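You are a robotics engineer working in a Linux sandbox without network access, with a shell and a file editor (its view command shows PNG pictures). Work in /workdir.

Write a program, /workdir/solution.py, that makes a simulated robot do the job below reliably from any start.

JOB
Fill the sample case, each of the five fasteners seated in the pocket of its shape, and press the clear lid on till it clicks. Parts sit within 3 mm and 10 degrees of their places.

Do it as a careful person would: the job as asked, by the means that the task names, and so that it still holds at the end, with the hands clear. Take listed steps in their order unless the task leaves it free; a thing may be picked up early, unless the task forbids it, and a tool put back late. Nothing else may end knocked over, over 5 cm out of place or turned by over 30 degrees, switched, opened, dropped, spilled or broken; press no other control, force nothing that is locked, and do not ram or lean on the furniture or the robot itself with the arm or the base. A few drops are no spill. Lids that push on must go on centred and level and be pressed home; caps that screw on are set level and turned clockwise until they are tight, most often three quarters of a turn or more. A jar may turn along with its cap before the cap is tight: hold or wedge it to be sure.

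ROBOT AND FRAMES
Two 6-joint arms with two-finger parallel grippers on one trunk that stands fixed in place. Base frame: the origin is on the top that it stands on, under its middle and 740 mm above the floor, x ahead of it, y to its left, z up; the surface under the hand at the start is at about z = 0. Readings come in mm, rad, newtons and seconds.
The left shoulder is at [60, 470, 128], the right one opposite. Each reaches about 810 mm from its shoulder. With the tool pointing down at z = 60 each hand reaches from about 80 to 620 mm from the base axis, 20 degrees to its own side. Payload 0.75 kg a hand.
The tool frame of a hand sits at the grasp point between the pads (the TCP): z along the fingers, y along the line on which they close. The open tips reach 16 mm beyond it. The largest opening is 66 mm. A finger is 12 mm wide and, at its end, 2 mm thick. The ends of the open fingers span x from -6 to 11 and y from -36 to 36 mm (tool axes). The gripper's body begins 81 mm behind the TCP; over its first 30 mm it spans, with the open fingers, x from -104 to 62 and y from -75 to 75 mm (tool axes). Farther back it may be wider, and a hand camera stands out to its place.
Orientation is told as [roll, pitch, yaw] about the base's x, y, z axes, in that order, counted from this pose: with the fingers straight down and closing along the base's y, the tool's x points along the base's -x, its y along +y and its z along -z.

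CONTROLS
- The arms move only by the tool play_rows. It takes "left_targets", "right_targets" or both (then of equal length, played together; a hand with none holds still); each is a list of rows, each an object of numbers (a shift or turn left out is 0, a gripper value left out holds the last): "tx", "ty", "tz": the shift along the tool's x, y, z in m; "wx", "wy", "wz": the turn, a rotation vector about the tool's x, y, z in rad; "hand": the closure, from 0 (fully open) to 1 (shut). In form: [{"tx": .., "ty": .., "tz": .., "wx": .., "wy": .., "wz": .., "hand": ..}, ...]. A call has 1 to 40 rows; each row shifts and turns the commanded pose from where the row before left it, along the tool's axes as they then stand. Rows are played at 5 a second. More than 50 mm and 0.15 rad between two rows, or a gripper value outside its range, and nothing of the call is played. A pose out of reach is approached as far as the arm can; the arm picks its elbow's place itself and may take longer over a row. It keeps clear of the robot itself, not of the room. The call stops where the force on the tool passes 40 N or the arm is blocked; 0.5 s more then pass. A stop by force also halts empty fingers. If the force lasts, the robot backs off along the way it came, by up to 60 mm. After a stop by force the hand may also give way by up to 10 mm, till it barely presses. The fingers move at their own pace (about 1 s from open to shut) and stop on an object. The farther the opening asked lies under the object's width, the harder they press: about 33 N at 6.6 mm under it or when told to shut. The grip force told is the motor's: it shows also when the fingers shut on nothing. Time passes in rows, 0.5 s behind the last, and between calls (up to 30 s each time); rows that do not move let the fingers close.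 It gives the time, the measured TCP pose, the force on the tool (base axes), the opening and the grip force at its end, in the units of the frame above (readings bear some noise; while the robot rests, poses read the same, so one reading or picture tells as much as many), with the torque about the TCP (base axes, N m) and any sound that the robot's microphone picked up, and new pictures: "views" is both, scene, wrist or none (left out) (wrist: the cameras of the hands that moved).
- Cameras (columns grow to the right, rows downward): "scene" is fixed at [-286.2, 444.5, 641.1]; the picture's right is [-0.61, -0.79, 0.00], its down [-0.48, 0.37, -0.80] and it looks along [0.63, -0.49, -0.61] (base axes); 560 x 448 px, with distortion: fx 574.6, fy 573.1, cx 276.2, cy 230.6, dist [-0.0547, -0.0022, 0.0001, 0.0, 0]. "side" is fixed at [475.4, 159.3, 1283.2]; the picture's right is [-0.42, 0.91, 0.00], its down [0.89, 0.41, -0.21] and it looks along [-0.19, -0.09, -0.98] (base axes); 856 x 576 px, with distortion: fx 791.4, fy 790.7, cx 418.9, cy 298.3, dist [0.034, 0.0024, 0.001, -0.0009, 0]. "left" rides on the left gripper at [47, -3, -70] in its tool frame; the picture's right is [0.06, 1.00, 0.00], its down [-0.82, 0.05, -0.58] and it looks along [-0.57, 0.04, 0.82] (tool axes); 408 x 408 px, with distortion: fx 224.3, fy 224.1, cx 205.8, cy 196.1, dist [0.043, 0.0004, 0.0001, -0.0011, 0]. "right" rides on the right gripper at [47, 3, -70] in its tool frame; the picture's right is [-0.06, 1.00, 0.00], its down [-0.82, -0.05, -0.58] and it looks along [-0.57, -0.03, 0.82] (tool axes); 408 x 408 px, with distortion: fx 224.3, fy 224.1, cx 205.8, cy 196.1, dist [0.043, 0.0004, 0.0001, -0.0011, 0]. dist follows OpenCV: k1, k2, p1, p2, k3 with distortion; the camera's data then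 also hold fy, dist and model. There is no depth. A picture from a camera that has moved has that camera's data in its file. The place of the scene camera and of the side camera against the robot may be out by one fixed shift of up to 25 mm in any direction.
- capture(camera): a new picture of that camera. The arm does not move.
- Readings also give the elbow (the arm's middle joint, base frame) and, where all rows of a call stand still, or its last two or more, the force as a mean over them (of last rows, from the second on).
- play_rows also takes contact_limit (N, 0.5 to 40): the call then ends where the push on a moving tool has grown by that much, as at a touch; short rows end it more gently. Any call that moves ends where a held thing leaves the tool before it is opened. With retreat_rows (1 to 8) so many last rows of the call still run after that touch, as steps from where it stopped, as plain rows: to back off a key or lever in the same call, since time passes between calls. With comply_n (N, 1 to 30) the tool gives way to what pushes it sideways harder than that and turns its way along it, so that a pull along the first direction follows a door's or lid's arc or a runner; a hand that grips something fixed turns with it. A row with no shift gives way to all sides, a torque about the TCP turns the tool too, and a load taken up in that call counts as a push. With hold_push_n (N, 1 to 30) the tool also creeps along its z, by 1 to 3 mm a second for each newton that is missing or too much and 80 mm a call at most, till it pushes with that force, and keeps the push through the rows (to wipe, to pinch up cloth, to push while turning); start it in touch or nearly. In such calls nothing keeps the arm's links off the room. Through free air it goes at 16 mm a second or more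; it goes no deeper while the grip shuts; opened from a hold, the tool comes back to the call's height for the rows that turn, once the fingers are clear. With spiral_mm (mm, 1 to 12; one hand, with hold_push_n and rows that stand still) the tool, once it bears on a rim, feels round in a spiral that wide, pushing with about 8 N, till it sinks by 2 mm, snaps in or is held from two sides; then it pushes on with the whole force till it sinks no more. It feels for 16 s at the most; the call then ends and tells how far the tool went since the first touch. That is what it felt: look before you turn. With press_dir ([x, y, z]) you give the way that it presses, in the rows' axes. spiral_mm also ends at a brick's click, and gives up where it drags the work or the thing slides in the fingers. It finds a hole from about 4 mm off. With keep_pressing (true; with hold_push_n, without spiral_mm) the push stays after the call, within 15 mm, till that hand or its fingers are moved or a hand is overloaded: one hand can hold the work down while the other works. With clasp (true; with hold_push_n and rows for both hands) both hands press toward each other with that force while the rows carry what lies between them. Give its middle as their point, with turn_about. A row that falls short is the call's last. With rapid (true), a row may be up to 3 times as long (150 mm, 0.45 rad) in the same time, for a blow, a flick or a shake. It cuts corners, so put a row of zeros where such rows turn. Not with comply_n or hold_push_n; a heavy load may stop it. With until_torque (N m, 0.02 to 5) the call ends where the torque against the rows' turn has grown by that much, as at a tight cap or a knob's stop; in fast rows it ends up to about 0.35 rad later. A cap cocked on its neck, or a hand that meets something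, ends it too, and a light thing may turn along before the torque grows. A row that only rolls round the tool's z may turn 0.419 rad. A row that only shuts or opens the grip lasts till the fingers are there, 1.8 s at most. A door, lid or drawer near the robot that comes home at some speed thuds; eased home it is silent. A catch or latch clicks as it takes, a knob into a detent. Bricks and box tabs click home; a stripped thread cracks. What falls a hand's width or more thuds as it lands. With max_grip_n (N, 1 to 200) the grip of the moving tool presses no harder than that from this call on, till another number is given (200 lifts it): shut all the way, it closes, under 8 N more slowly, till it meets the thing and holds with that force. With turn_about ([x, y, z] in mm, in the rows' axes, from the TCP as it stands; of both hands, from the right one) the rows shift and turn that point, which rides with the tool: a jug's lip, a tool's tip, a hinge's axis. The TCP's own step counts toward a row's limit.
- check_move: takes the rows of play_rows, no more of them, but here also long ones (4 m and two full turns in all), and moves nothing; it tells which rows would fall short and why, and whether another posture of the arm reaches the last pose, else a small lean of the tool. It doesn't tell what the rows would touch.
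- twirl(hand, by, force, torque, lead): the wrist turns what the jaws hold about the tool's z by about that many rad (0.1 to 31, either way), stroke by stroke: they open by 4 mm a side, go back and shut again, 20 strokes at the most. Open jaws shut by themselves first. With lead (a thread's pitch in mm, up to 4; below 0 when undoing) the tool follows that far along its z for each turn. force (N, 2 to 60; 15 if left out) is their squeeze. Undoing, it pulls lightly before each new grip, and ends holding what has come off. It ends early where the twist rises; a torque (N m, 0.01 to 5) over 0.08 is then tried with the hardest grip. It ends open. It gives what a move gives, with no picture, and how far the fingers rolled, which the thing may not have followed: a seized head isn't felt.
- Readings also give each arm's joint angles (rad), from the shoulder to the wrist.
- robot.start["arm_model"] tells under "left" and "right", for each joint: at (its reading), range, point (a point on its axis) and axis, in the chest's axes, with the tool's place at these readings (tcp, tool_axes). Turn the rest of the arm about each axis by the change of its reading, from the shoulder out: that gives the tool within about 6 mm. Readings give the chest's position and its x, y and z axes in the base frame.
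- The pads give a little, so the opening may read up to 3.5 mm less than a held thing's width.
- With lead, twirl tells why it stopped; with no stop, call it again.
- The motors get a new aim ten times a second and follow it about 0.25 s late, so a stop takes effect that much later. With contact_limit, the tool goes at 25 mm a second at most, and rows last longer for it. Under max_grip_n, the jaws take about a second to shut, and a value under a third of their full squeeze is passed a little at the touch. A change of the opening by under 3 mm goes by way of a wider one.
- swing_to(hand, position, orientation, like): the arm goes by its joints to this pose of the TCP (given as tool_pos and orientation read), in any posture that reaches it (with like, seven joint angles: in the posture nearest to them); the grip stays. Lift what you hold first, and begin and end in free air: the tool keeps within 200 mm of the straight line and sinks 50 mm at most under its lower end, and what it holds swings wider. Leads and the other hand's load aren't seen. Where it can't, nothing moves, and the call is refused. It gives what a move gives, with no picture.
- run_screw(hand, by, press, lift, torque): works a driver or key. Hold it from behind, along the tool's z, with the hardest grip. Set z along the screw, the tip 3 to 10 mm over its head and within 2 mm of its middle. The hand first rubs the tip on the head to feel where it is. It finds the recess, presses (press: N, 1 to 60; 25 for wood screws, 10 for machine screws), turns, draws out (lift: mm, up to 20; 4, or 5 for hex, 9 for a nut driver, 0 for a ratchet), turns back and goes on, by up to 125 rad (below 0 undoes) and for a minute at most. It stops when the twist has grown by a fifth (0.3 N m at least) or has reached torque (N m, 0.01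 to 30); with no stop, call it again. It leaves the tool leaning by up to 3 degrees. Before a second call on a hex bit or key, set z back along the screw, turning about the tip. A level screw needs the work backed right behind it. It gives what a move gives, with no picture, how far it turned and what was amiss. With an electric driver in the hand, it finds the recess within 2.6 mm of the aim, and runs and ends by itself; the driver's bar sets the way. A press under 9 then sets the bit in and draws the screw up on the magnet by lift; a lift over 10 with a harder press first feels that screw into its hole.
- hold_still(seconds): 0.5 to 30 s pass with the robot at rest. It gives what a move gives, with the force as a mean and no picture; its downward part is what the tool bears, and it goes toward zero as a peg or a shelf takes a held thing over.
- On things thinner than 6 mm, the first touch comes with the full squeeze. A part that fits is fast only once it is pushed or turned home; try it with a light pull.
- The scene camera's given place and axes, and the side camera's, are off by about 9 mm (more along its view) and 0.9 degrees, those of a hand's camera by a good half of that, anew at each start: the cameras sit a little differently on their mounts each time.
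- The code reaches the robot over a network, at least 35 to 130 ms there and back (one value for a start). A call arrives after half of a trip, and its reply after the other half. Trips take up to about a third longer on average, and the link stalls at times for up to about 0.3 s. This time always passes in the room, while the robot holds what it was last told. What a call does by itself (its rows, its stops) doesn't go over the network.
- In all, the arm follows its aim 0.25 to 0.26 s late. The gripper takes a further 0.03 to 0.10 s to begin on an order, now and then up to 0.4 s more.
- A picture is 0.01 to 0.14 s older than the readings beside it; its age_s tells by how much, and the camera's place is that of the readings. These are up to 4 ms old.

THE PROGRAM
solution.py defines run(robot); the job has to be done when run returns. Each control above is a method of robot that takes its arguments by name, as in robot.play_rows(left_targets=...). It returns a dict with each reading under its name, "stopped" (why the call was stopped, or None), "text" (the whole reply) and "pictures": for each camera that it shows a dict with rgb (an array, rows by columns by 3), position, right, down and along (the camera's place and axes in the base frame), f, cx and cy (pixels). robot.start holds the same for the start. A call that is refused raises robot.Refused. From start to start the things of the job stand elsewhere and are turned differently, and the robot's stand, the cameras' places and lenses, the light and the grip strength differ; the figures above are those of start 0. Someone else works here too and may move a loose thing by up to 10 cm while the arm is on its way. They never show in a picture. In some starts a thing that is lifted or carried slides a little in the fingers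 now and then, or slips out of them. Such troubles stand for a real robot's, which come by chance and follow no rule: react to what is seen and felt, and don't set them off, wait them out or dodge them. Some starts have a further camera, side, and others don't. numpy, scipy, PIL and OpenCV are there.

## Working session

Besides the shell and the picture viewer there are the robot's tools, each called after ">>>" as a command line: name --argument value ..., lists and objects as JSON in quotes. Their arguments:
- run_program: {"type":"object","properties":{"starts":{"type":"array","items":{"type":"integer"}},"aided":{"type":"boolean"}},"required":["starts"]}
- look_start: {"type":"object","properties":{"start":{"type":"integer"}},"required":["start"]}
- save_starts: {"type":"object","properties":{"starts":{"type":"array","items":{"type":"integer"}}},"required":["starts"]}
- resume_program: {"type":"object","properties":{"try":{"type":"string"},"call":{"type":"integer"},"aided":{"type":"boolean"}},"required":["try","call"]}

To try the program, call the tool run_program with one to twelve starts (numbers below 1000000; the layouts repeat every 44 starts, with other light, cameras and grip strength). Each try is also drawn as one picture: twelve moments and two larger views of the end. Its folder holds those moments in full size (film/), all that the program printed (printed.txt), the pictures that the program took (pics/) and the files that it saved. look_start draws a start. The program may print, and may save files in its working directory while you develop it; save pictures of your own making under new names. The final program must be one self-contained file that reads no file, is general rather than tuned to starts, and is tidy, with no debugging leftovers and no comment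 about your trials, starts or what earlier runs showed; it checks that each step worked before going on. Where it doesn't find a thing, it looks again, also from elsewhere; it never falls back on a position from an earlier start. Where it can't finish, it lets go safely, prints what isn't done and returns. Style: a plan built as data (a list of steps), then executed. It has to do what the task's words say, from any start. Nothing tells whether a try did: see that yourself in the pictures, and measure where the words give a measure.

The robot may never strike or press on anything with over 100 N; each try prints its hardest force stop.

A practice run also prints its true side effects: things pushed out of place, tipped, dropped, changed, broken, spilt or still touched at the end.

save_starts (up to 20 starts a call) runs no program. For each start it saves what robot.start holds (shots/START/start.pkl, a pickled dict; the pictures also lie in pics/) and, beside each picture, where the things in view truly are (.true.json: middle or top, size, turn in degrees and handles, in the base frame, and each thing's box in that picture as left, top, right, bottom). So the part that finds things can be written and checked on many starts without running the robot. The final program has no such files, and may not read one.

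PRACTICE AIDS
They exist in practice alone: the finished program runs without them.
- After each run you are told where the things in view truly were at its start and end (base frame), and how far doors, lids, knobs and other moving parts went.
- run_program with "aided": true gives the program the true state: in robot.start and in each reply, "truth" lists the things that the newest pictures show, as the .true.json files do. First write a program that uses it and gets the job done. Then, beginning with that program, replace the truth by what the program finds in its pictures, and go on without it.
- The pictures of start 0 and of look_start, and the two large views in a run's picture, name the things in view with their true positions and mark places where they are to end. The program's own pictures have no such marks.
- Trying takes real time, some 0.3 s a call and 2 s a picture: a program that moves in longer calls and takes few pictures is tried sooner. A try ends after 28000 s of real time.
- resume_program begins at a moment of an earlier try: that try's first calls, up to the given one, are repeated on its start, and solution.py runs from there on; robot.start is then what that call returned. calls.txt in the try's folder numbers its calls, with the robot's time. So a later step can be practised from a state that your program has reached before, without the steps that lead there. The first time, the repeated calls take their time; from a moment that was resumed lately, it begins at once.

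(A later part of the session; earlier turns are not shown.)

>>> run_program --starts '[382,352,355,357,358,364,371,373,375,380,393,366]'

```text
start 382: the program ran to its end; ended at 484 s after 411 calls; force stops 0; side effects: none; picture: runs/057_start382/film.png
truly, at the start (base frame, mm): sample case middle [178.0, -50.0, 11.0], turned 54.0 degrees; two-hole stopper middle [173.0, 115.0, 7.0], turned -65.0 degrees; ball stopper middle [291.0, 311.0, 11.0], turned -33.0 degrees; wheel stopper middle [480.0, 228.0, 7.0], turned -53.0 degrees; strap buckle middle [274.0, 179.0, 7.0], turned 141.0 degrees; cube stopper middle [254.0, 270.0, 11.0], turned 98.0 degrees; case lid middle [353.0, 445.0, 25.0], turned -18.0 degrees; dispenser foot middle [325.0, -480.0, 49.0], turned -90.0 degrees; leaflet middle [604.0, -480.0, 133.0], turned -90.0 degrees; spool middle [305.0, -650.0, 29.0], turned -90.0 degrees; scrap tray middle [335.0, -280.0, 13.0], turned -90.0 degrees; empty spool middle [415.0, -720.0, 29.0], turned -90.0 degrees
truly, at the end (base frame, mm): sample case middle [178.0, -50.0, 11.0], turned 54.0 degrees; two-hole stopper middle [163.0, -116.0, 22.0], turned 55.0 degrees; ball stopper middle [198.0, -65.0, 26.0], turned 32.0 degrees; wheel stopper middle [235.0, -15.0, 22.0], turned 55.0 degrees; strap buckle middle [120.0, -85.0, 22.0], turned -125.0 degrees; cube stopper middle [192.0, 16.0, 26.0], turned -36.0 degrees; case lid middle [178.0, -50.0, 34.0], turned 54.0 degrees; dispenser foot middle [325.0, -480.0, 49.0], turned -90.0 degrees; scrap tray middle [335.0, -280.0, 13.0], turned -90.0 degrees; leaflet middle [604.0, -480.0, 133.0], turned -90.0 degrees; spool middle [305.0, -650.0, 29.0], turned -90.0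 degrees; stock carton middle [645.0, 420.0, 60.0], turned -88.0 degrees; empty spool middle [415.0, -720.0, 29.0], turned -90.0 degrees; stock carton middle [655.0, 150.0, 50.0], turned -93.0 degrees
The case is filled and its lid has clicked home.

start 352: the program ran to its end; ended at 514 s after 442 calls; force stops 0; side effects: none; picture: runs/057_start352/film.png
truly, at the start (base frame, mm): sample case middle [331.0, 87.0, 11.0], turned -101.0 degrees; two-hole stopper middle [422.0, 258.0, 7.0], turned 169.0 degrees; ball stopper middle [358.0, -152.0, 11.0], turned 45.0 degrees; wheel stopper middle [249.0, 350.0, 7.0], turned -31.0 degrees; strap buckle middle [152.0, 162.0, 7.0], turned -61.0 degrees; cube stopper middle [510.0, 232.0, 11.0], turned 61.0 degrees; case lid middle [481.0, 93.0, 25.0], turned -89.0 degrees; scrap tray middle [335.0, -280.0, 13.0], turned -90.0 degrees; stock carton middle [655.0, 150.0, 50.0], turned -93.0 degrees; stock carton middle [645.0, 420.0, 60.0], turned -88.0 degrees
truly, at the end (base frame, mm): sample case middle [332.0, 86.0, 11.0], turned -101.0 degrees; two-hole stopper middle [318.0, 152.0, 22.0], turned 79.0 degrees; ball stopper middle [306.0, 92.0, 26.0], turned -175.0 degrees; wheel stopper middle [294.0, 31.0, 22.0], turned -101.0 degrees; strap buckle middle [369.0, 142.0, 22.0], turned -101.0 degrees; cube stopper middle [345.0, 21.0, 26.0], turned 79.0 degrees; case lid middle [332.0, 86.0, 34.0], turned -101.0 degrees; dispenser foot middle [325.0, -480.0, 49.0], turned -90.0 degrees; scrap tray middle [335.0, -280.0, 13.0], turned -90.0 degrees; leaflet middle [604.0, -480.0, 133.0], turned -90.0 degrees; spool middle [305.0, -650.0, 29.0], turned -90.0 degrees; stock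 carton middle [645.0, 420.0, 60.0], turned -88.0 degrees; empty spool middle [415.0, -720.0, 29.0], turned -90.0 degrees; stock carton middle [655.0, 150.0, 50.0], turned -93.0 degrees
seat the ball: the pose is out of reach
seat the ball: the pose is out of reach
The case is filled and its lid has clicked home.

start 355: the program ran to its end; ended at 476 s after 416 calls; force stops 0; side effects: none; picture: runs/057_start355/film.png
truly, at the start (base frame, mm): sample case middle [190.0, 141.0, 11.0], turned -157.0 degrees; two-hole stopper middle [196.0, -28.0, 7.0], turned -25.0 degrees; ball stopper middle [249.0, -8.0, 11.0], turned -33.0 degrees; wheel stopper middle [258.0, 335.0, 7.0], turned -113.0 degrees; strap buckle middle [391.0, -51.0, 7.0], turned -26.0 degrees; cube stopper middle [182.0, 334.0, 11.0], turned -140.0 degrees; case lid middle [424.0, 315.0, 25.0], turned 87.0 degrees; leaflet middle [554.0, -480.0, 133.0], turned -90.0 degrees; dispenser foot middle [275.0, -480.0, 49.0], turned -90.0 degrees; spool middle [255.0, -650.0, 29.0], turned -90.0 degrees; scrap tray middle [285.0, -280.0, 13.0], turned -90.0 degrees; stock carton middle [595.0, 420.0, 60.0], turned -88.0 degrees; empty spool middle [365.0, -720.0, 29.0], turned -90.0 degrees; stock carton middle [605.0, 150.0, 50.0], turned -93.0 degrees
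truly, at the end (base frame, mm): sample case middle [191.0, 141.0, 11.0], turned -157.0 degrees; two-hole stopper middle [237.0, 190.0, 22.0], turned 23.0 degrees; ball stopper middle [179.0, 166.0, 26.0], turned -93.0 degrees; wheel stopper middle [123.0, 141.0, 22.0], turned -157.0 degrees; strap buckle middle [257.0, 142.0, 22.0], turned 24.0 degrees; cube stopper middle [144.0, 93.0, 26.0], turned -66.0 degrees; case lid middle [191.0, 141.0, 34.0], turned -157.0 degrees; leaflet middle [554.0, -480.0, 133.0], turned -90.0 degrees; dispenser foot middle [275.0, -480.0, 49.0], turned -90.0 degrees; stock carton middle [595.0, 420.0, 60.0], turned -88.0 degrees; scrap tray middle [285.0, -280.0, 13.0], turned -90.0 degrees; spool middle [255.0, -650.0, 29.0], turned -90.0 degrees; empty spool middle [365.0, -720.0, 29.0], turned -90.0 degrees; stock carton middle [605.0, 150.0, 50.0], turned -93.0 degrees
The case is filled and its lid has clicked home.

start 357: the program ran to its end; ended at 563 s after 452 calls; force stops 0; side effects: none; picture: runs/057_start357/film.png
truly, at the start (base frame, mm): sample case middle [226.0, 7.0, 11.0], turned -18.0 degrees; two-hole stopper middle [279.0, 237.0, 7.0], turned -112.0 degrees; ball stopper middle [327.0, 188.0, 11.0], turned -133.0 degrees; wheel stopper middle [164.0, 344.0, 7.0], turned 22.0 degrees; strap buckle middle [520.0, 16.0, 7.0], turned 22.0 degrees; cube stopper middle [386.0, 237.0, 11.0], turned -138.0 degrees; case lid middle [501.0, 167.0, 25.0], turned 89.0 degrees; scrap tray middle [335.0, -280.0, 13.0], turned -90.0 degrees; stock carton middle [655.0, 150.0, 50.0], turned -93.0 degrees; dispenser foot middle [325.0, -480.0, 49.0], turned -90.0 degrees
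truly, at the end (base frame, mm): sample case middle [225.0, 5.0, 11.0], turned -17.0 degrees; two-hole stopper middle [159.0, -1.0, 22.0], turned 163.0 degrees; ball stopper middle [219.0, -20.0, 26.0], turned -170.0 degrees; wheel stopper middle [277.0, -38.0, 22.0], turned -17.0 degrees; strap buckle middle [174.0, 48.0, 22.0], turned -17.0 degrees; cube stopper middle [292.0, 12.0, 26.0], turned -18.0 degrees; case lid middle [225.0, 5.0, 34.0], turned 163.0 degrees; dispenser foot middle [325.0, -480.0, 49.0], turned -90.0 degrees; scrap tray middle [335.0, -280.0, 13.0], turned -90.0 degrees; leaflet middle [604.0, -480.0, 133.0], turned -90.0 degrees; spool middle [305.0, -650.0, 29.0], turned -90.0 degrees; stock carton middle [645.0, 420.0, 60.0], turned -88.0 degrees; empty spool middle [415.0, -720.0, 29.0], turned -90.0 degrees; stock carton middle [655.0, 150.0, 50.0], turned -93.0 degrees
The case is filled and its lid has clicked home.

start 358: the program ran to its end; ended at 527 s after 438 calls; force stops 0; side effects: none; picture: runs/057_start358/film.png
truly, at the start (base frame, mm): sample case middle [229.0, 63.0, 11.0], turned 14.0 degrees; two-hole stopper middle [527.0, 58.0, 7.0], turned 126.0 degrees; ball stopper middle [540.0, -1.0, 11.0], turned -81.0 degrees; wheel stopper middle [308.0, 208.0, 7.0], turned 133.0 degrees; strap buckle middle [200.0, -90.0, 7.0], turned 165.0 degrees; cube stopper middle [214.0, 204.0, 11.0], turned -108.0 degrees; case lid middle [426.0, 334.0, 25.0], turned 8.0 degrees; scrap tray middle [335.0, -280.0, 13.0], turned -90.0 degrees; stock carton middle [655.0, 150.0, 50.0], turned -93.0 degrees; dispenser foot middle [325.0, -480.0, 49.0], turned -90.0 degrees
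truly, at the end (base frame, mm): sample case middle [228.0, 63.0, 11.0], turned 14.0 degrees; two-hole stopper middle [175.0, 23.0, 22.0], turned -166.0 degrees; ball stopper middle [235.0, 38.0, 26.0], turned -35.0 degrees; wheel stopper middle [294.0, 53.0, 22.0], turned 14.0 degrees; strap buckle middle [162.0, 74.0, 22.0], turned 14.0 degrees; cube stopper middle [282.0, 104.0, 26.0], turned 14.0 degrees; case lid middle [228.0, 63.0, 34.0], turned 14.0 degrees; dispenser foot middle [325.0, -480.0, 49.0], turned -90.0 degrees; scrap tray middle [335.0, -280.0, 13.0], turned -90.0 degrees; leaflet middle [604.0, -480.0, 133.0], turned -90.0 degrees; spool middle [305.0, -650.0, 29.0], turned -90.0 degrees; stock carton middle [645.0, 420.0, 60.0], turned -88.0 degrees; stock carton middle [655.0, 150.0, 50.0], turned -93.0 degrees
seat the two-hole: the two-hole isn't where it was
The case is filled and its lid has clicked home.

start 364: the program ran to its end; ended at 480 s after 424 calls; force stops 0; side effects: none; picture: runs/057_start364/film.png
truly, at the start (base frame, mm): sample case middle [217.0, 92.0, 11.0], turned 178.0 degrees; two-hole stopper middle [280.0, -87.0, 7.0], turned 129.0 degrees; ball stopper middle [260.0, 249.0, 11.0], turned 57.0 degrees; wheel stopper middle [370.0, 337.0, 7.0], turned -176.0 degrees; strap buckle middle [502.0, -31.0, 7.0], turned 125.0 degrees; cube stopper middle [447.0, 362.0, 11.0], turned -127.0 degrees; case lid middle [496.0, 136.0, 25.0], turned -94.0 degrees; stock carton middle [645.0, 420.0, 60.0], turned -88.0 degrees; stock carton middle [655.0, 150.0, 50.0], turned -93.0 degrees; scrap tray middle [335.0, -280.0, 13.0], turned -90.0 degrees
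truly, at the end (base frame, mm): sample case middle [218.0, 93.0, 11.0], turned 178.0 degrees; two-hole stopper middle [280.0, 117.0, 22.0], turned 178.0 degrees; ball stopper middle [219.0, 120.0, 26.0], turned -110.0 degrees; wheel stopper middle [157.0, 122.0, 22.0], turned 178.0 degrees; strap buckle middle [278.0, 65.0, 22.0], turned 178.0 degrees; cube stopper middle [155.0, 70.0, 26.0], turned 178.0 degrees; case lid middle [218.0, 93.0, 34.0], turned -2.0 degrees; dispenser foot middle [325.0, -480.0, 49.0], turned -90.0 degrees; scrap tray middle [335.0, -280.0, 13.0], turned -90.0 degrees; leaflet middle [604.0, -480.0, 133.0], turned -90.0 degrees; spool middle [305.0, -650.0, 29.0], turned -90.0 degrees; stock carton middle [645.0, 420.0, 60.0], turned -88.0 degrees; empty spool middle [415.0, -720.0, 29.0], turned -90.0 degrees; stock carton middle [655.0, 150.0, 50.0], turned -93.0 degrees
The case is filled and its lid has clicked home.

start 371: the program ran to its end; ended at 511 s after 420 calls; force stops 0; side effects: none; picture: runs/057_start371/film.png
truly, at the start (base frame, mm): sample case middle [218.0, 88.0, 11.0], turned -62.0 degrees; two-hole stopper middle [394.0, 16.0, 7.0], turned -174.0 degrees; ball stopper middle [531.0, 13.0, 11.0], turned 163.0 degrees; wheel stopper middle [398.0, 392.0, 7.0], turned 40.0 degrees; strap buckle middle [323.0, -137.0, 7.0], turned 77.0 degrees; cube stopper middle [292.0, 357.0, 11.0], turned 0.0 degrees; case lid middle [422.0, 165.0, 25.0], turned -107.0 degrees; scrap tray middle [335.0, -280.0, 13.0], turned -90.0 degrees; stock carton middle [655.0, 150.0, 50.0], turned -93.0 degrees; stock carton middle [645.0, 420.0, 60.0], turned -88.0 degrees; dispenser foot middle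 [325.0, -480.0, 49.0], turned -90.0 degrees
truly, at the end (base frame, mm): sample case middle [219.0, 86.0, 11.0], turned -61.0 degrees; two-hole stopper middle [167.0, 128.0, 22.0], turned -61.0 degrees; ball stopper middle [196.0, 75.0, 26.0], turned -140.0 degrees; wheel stopper middle [226.0, 19.0, 22.0], turned -61.0 degrees; strap buckle middle [212.0, 153.0, 22.0], turned -61.0 degrees; cube stopper middle [272.0, 45.0, 26.0], turned 119.0 degrees; case lid middle [219.0, 86.0, 34.0], turned 119.0 degrees; dispenser foot middle [325.0, -480.0, 49.0], turned -90.0 degrees; scrap tray middle [335.0, -280.0, 13.0], turned -90.0 degrees; leaflet middle [604.0, -480.0, 133.0], turned -90.0 degrees; spool middle [305.0, -650.0, 29.0], turned -90.0 degrees; stock carton middle [645.0, 420.0, 60.0], turned -88.0 degrees; empty spool middle [415.0, -720.0, 29.0], turned -90.0 degrees; stock carton middle [655.0, 150.0, 50.0], turned -93.0 degrees
The case is filled and its lid has clicked home.

start 373: the program ran to its end; ended at 495 s after 430 calls; force stops 0; side effects: none; picture: runs/057_start373/film.png
truly, at the start (base frame, mm): sample case middle [362.0, 127.0, 11.0], turned -151.0 degrees; two-hole stopper middle [521.0, 109.0, 7.0], turned -120.0 degrees; ball stopper middle [283.0, -37.0, 11.0], turned 128.0 degrees; wheel stopper middle [154.0, 228.0, 7.0], turned 134.0 degrees; strap buckle middle [183.0, 47.0, 7.0], turned 102.0 degrees; cube stopper middle [473.0, 313.0, 11.0], turned 104.0 degrees; case lid middle [335.0, 363.0, 25.0], turned 35.0 degrees; scrap tray middle [335.0, -280.0, 13.0], turned -90.0 degrees; stock carton middle [655.0, 150.0, 50.0], turned -93.0 degrees; stock carton middle [645.0, 420.0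, 60.0], turned -88.0 degrees
truly, at the end (base frame, mm): sample case middle [364.0, 125.0, 11.0], turned -152.0 degrees; two-hole stopper middle [407.0, 178.0, 22.0], turned -151.0 degrees; ball stopper middle [353.0, 147.0, 26.0], turned 50.0 degrees; wheel stopper middle [297.0, 120.0, 22.0], turned -152.0 degrees; strap buckle middle [431.0, 132.0, 22.0], turned 29.0 degrees; cube stopper middle [322.0, 74.0, 26.0], turned -62.0 degrees; case lid middle [364.0, 125.0, 34.0], turned -152.0 degrees; dispenser foot middle [325.0, -480.0, 49.0], turned -90.0 degrees; scrap tray middle [335.0, -280.0, 13.0], turned -90.0 degrees; leaflet middle [604.0, -480.0, 133.0], turned -90.0 degrees; spool middle [305.0, -650.0, 29.0], turned -90.0 degrees; stock carton middle [645.0, 420.0, 60.0], turned -88.0 degrees; empty spool middle [415.0, -720.0, 29.0], turned -90.0 degrees; stock carton middle [655.0, 150.0, 50.0], turned -93.0 degrees
The case is filled and its lid has clicked home.

start 375: the program ran to its end; ended at 480 s after 400 calls; force stops 0; side effects: none; picture: runs/057_start375/film.png
truly, at the start (base frame, mm): sample case middle [194.0, 275.0, 11.0], turned 165.0 degrees; two-hole stopper middle [528.0, 285.0, 7.0], turned -165.0 degrees; ball stopper middle [172.0, 37.0, 11.0], turned 118.0 degrees; wheel stopper middle [177.0, 118.0, 7.0], turned -39.0 degrees; strap buckle middle [243.0, 35.0, 7.0], turned 124.0 degrees; cube stopper middle [494.0, 205.0, 11.0], turned 95.0 degrees; case lid middle [386.0, 6.0, 25.0], turned -84.0 degrees; scrap tray middle [335.0, -230.0, 13.0], turned -90.0 degrees; stock carton middle [645.0, 470.0, 60.0], turned -88.0 degrees; stock carton middle [655.0, 200.0, 50.0], turned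 -93.0 degrees
truly, at the end (base frame, mm): sample case middle [193.0, 277.0, 11.0], turned 165.0 degrees; two-hole stopper middle [259.0, 286.0, 22.0], turned -15.0 degrees; ball stopper middle [201.0, 302.0, 26.0], turned -37.0 degrees; wheel stopper middle [140.0, 319.0, 22.0], turned 165.0 degrees; strap buckle middle [245.0, 236.0, 22.0], turned -15.0 degrees; cube stopper middle [126.0, 269.0, 26.0], turned -105.0 degrees; case lid middle [193.0, 277.0, 34.0], turned 165.0 degrees; dispenser foot middle [325.0, -430.0, 49.0], turned -90.0 degrees; leaflet middle [604.0, -430.0, 133.0], turned -90.0 degrees; spool middle [305.0, -600.0, 29.0], turned -90.0 degrees; scrap tray middle [335.0, -230.0, 13.0], turned -90.0 degrees; empty spool middle [415.0, -670.0, 29.0], turned -90.0 degrees; stock carton middle [645.0, 470.0, 60.0], turned -88.0 degrees; stock carton middle [655.0, 200.0, 50.0], turned -93.0 degrees
The case is filled and its lid has clicked home.

start 380: the program ran to its end; ended at 679 s after 564 calls; force stops 0; side effects: none; picture: runs/057_start380/film.png
truly, at the start (base frame, mm): sample case middle [321.0, 113.0, 11.0], turned -89.0 degrees; two-hole stopper middle [270.0, -30.0, 7.0], turned -1.0 degrees; ball stopper middle [427.0, 96.0, 11.0], turned -176.0 degrees; wheel stopper middle [461.0, -19.0, 7.0], turned 1.0 degrees; strap buckle middle [181.0, 146.0, 7.0], turned -126.0 degrees; cube stopper middle [288.0, 425.0, 11.0], turned -17.0 degrees; case lid middle [496.0, 256.0, 25.0], turned -90.0 degrees; scrap tray middle [335.0, -280.0, 13.0], turned -90.0 degrees; stock carton middle [655.0, 150.0, 50.0], turned -93.0 degrees; stock carton middle [645.0, 420.0, 60.0], turned -88.0 degrees
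truly, at the end (base frame, mm): sample case middle [316.0, 123.0, 11.0], turned -90.0 degrees; two-hole stopper middle [291.0, 185.0, 22.0], turned 90.0 degrees; ball stopper middle [292.0, 123.0, 26.0], turned -116.0 degrees; wheel stopper middle [291.0, 61.0, 22.0], turned -89.0 degrees; strap buckle middle [342.0, 185.0, 22.0], turned 90.0 degrees; cube stopper middle [343.0, 61.0, 26.0], turned -1.0 degrees; case lid middle [316.0, 123.0, 34.0], turned 90.0 degrees; dispenser foot middle [325.0, -480.0, 49.0], turned -90.0 degrees; scrap tray middle [335.0, -280.0, 13.0], turned -90.0 degrees; leaflet middle [604.0, -480.0, 133.0], turned -90.0 degrees; spool middle [305.0, -650.0, 29.0], turned -90.0 degrees; stock carton middle [645.0, 420.0, 60.0], turned -88.0 degrees; empty spool middle [415.0, -720.0, 29.0], turned -90.0 degrees; stock carton middle [655.0, 150.0, 50.0], turned -93.0 degrees
check the filling: not seated: ball
press the lid on: stopped in row 9 (left hand): the held thing left the tool; the commanded pose is now the measured one
The case is filled and its lid has clicked home.

start 393: the program ran to its end; ended at 549 s after 433 calls; force stops 0; side effects: none; picture: runs/057_start393/film.png
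truly, at the start (base frame, mm): sample case middle [222.0, 85.0, 11.0], turned 43.0 degrees; two-hole stopper middle [555.0, 9.0, 7.0], turned -42.0 degrees; ball stopper middle [521.0, -142.0, 11.0], turned -3.0 degrees; wheel stopper middle [163.0, 245.0, 7.0], turned 161.0 degrees; strap buckle middle [423.0, -52.0, 7.0], turned 49.0 degrees; cube stopper middle [333.0, 314.0, 11.0], turned -68.0 degrees; case lid middle [417.0, 104.0, 25.0], turned 88.0 degrees; scrap tray middle [335.0, -280.0, 13.0], turned -90.0 degrees; stock carton middle [655.0, 150.0, 50.0], turned -93.0 degrees; dispenser foot middle [325.0, -480.0, 49.0], turned -90.0 degrees
truly, at the end (base frame, mm): sample case middle [223.0, 84.0, 11.0], turned 42.0 degrees; two-hole stopper middle [195.0, 23.0, 22.0], turned 43.0 degrees; ball stopper middle [241.0, 64.0, 26.0], turned 43.0 degrees; wheel stopper middle [287.0, 106.0, 22.0], turned 42.0 degrees; strap buckle middle [160.0, 62.0, 22.0], turned 41.0 degrees; cube stopper middle [252.0, 145.0, 26.0], turned 132.0 degrees; case lid middle [223.0, 84.0, 34.0], turned 42.0 degrees; dispenser foot middle [325.0, -480.0, 49.0], turned -90.0 degrees; scrap tray middle [335.0, -280.0, 13.0], turned -90.0 degrees; leaflet middle [604.0, -480.0, 133.0], turned -90.0 degrees; spool middle [305.0, -650.0, 29.0], turned -90.0 degrees; stock carton middle [645.0, 420.0, 60.0], turned -88.0 degrees; empty spool middle [415.0, -720.0, 29.0], turned -90.0 degrees; stock carton middle [655.0, 150.0, 50.0], turned -93.0 degrees
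The case is filled and its lid has clicked home.

start 366: the program ran to its end; ended at 810 s after 616 calls; force stops 0; side effects: none; picture: runs/057_start366/film.png
truly, at the start (base frame, mm): sample case middle [254.0, 177.0, 11.0], turned -77.0 degrees; two-hole stopper middle [93.0, 11.0, 7.0], turned 129.0 degrees; ball stopper middle [197.0, -21.0, 11.0], turned 31.0 degrees; wheel stopper middle [335.0, 437.0, 7.0], turned -78.0 degrees; strap buckle middle [491.0, -79.0, 7.0], turned 8.0 degrees; cube stopper middle [530.0, 314.0, 11.0], turned -102.0 degrees; case lid middle [436.0, 221.0, 25.0], turned -97.0 degrees; stock carton middle [645.0, 420.0, 60.0], turned -88.0 degrees; scrap tray middle [335.0, -280.0, 13.0], turned -90.0 degrees; stock carton middle [655.0, 150.0, 50.0], turned -93.0 degrees
truly, at the end (base frame, mm): sample case middle [255.0, 175.0, 11.0], turned -77.0 degrees; two-hole stopper middle [216.0, 230.0, 22.0], turned 103.0 degrees; ball stopper middle [231.0, 171.0, 26.0], turned -141.0 degrees; wheel stopper middle [244.0, 109.0, 22.0], turned -77.0 degrees; strap buckle middle [266.0, 242.0, 22.0], turned 103.0 degrees; cube stopper middle [295.0, 120.0, 26.0], turned 103.0 degrees; case lid middle [255.0, 175.0, 34.0], turned 103.0 degrees; dispenser foot middle [325.0, -480.0, 49.0], turned -90.0 degrees; scrap tray middle [335.0, -280.0, 13.0], turned -90.0 degrees; leaflet middle [604.0, -480.0, 133.0], turned -90.0 degrees; spool middle [305.0, -650.0, 29.0], turned -90.0 degrees; stock carton middle [645.0, 420.0, 60.0], turned -88.0 degrees; empty spool middle [415.0, -720.0, 29.0], turned -90.0 degrees; stock carton middle [655.0, 150.0, 50.0], turned -93.0 degrees
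seat the buckle: the buckle isn't where it was
check the filling: not seated: ball
press the lid on: stopped in row 15 (left hand): the held thing left the tool; the commanded pose is now the measured one
The case is filled and its lid has clicked home.
```

```bash
cd /workdir && cp solution.py bak/solution_057.py && rm -rf bak/src_057 && cp -r src bak/src_057 && cmp solution.py runs/057_start366/solution.py && echo "file = tested file" && cat > /tmp/meas5.py <<'EOF'
import numpy as np
D={
382:[(178,-50,11,54),(163,-116,22,55),(198,-65,26,32),(235,-15,22,55),(120,-85,22,-125),(192,16,26,-36),(178,-50,34,54)],
352:[(332,86,11,-101),(318,152,22,79),(306,92,26,-175),(294,31,22,-101),(369,142,22,-101),(345,21,26,79),(332,86,34,-101)],
355:[(191,141,11,-157),(237,190,22,23),(179,166,26,-93),(123,141,22,-157),(257,142,22,24),(144,93,26,-66),(191,141,34,-157)],
357:[(225,5,11,-17),(159,-1,22,163),(219,-20,26,-170),(277,-38,22,-17),(174,48,22,-17),(292,12,26,-18),(225,5,34,163)],
358:[(228,63,11,14),(175,23,22,-166),(235,38,26,-35),(294,53,22,14),(162,74,22,14),(282,104,26,14),(228,63,34,14)],
364:[(218,93,11,178),(280,117,22,178),(219,120,26,-110),(157,122,22,178),(278,65,22,178),(155,70,26,178),(218,93,34,-2)],
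371:[(219,86,11,-61),(167,128,22,-61),(196,75,26,-140),(226,19,22,-61),(212,153,22,-61),(272,45,26,119),(219,86,34,119)],
373:[(364,125,11,-152),(407,178,22,-151),(353,147,26,50),(297,120,22,-152),(431,132,22,29),(322,74,26,-62),(364,125,34,-152)],
375:[(193,277,11,165),(259,286,22,-15),(201,302,26,-37),(140,319,22,165),(245,236,22,-15),(126,269,26,-105),(193,277,34,165)],
380:[(316,123,11,-90),(291,185,22,90),(292,123,26,-116),(291,61,22,-89),(342,185,22,90),(343,61,26,-1),(316,123,34,90)],
393:[(223,84,11,42),(195,23,22,43),(241,64,26,43),(287,106,22,42),(160,62,22,41),(252,145,26,132),(223,84,34,42)],
366:[(255,175,11,-77),(216,230,22,103),(231,171,26,-141),(244,109,22,-77),(266,242,22,103),(295,120,26,103),(255,175,34,103)]}
P=[(-62,-26,180),(0,-26,0),(62,-26,360),(-62,26,180),(62,26,90),(0,0,180)]
for s,r in D.items():
    c=r[0]; a=np.radians(c[3]); R=np.array([[np.cos(a),np.sin(a)],[-np.sin(a),np.cos(a)]])
    o=[]
    for t,p in zip(r[1:],P):
        d=R@(np.array(t[:2])-c[:2])-p[:2]; y=((t[3]-c[3]+p[2]/2)%p[2]-p[2]/2) if p[2] else 0
        o.append(f"{np.hypot(*d):.1f}mm/{y:+.0f}d")
    print(s,*o)
EOF
python3 /tmp/meas5.py; grep -nE "open\(|truth|pickle|json|import os|start ?[0-9]" solution.py; grep -l "thud" runs/057_*/calls.txt runs/057_*/printed.txt
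```

```text
file = tested file
382 0.7mm/+1d 1.1mm/+0d 0.5mm/+1d 0.5mm/+1d 1.5mm/+0d 0.0mm/+0d
352 0.4mm/+0d 1.1mm/+0d 1.1mm/+0d 0.4mm/+0d 1.1mm/+0d 0.0mm/+0d
355 1.2mm/+0d 2.1mm/+0d 0.8mm/+0d 1.4mm/+1d 0.2mm/+1d 0.0mm/+0d
357 1.2mm/+0d 1.6mm/+0d 0.3mm/+0d 0.7mm/+0d 0.3mm/-1d 0.0mm/+0d
358 0.9mm/+0d 0.7mm/+0d 0.5mm/+0d 0.9mm/+0d 0.8mm/+0d 0.0mm/+0d
364 0.9mm/+0d 1.0mm/+0d 0.9mm/+0d 1.1mm/+0d 0.8mm/+0d 0.0mm/+0d
371 0.9mm/+0d 1.6mm/+0d 0.4mm/+0d 0.4mm/+0d 0.7mm/+0d 0.0mm/+0d
373 1.0mm/+1d 1.5mm/+0d 1.2mm/+0d 0.9mm/+1d 1.2mm/+0d 0.0mm/+0d
375 0.6mm/+0d 1.3mm/+0d 0.9mm/+0d 1.2mm/+0d 1.1mm/+0d 0.0mm/+0d
380 1.0mm/+0d 2.0mm/+0d 1.0mm/+1d 0.0mm/+0d 1.0mm/-1d 0.0mm/+0d
393 0.7mm/+1d 0.9mm/+0d 0.6mm/+0d 0.5mm/-1d 0.4mm/+0d 0.0mm/+0d
366 0.5mm/+0d 2.3mm/+0d 0.5mm/+0d 0.8mm/+0d 0.8mm/+0d 0.0mm/+0d
```

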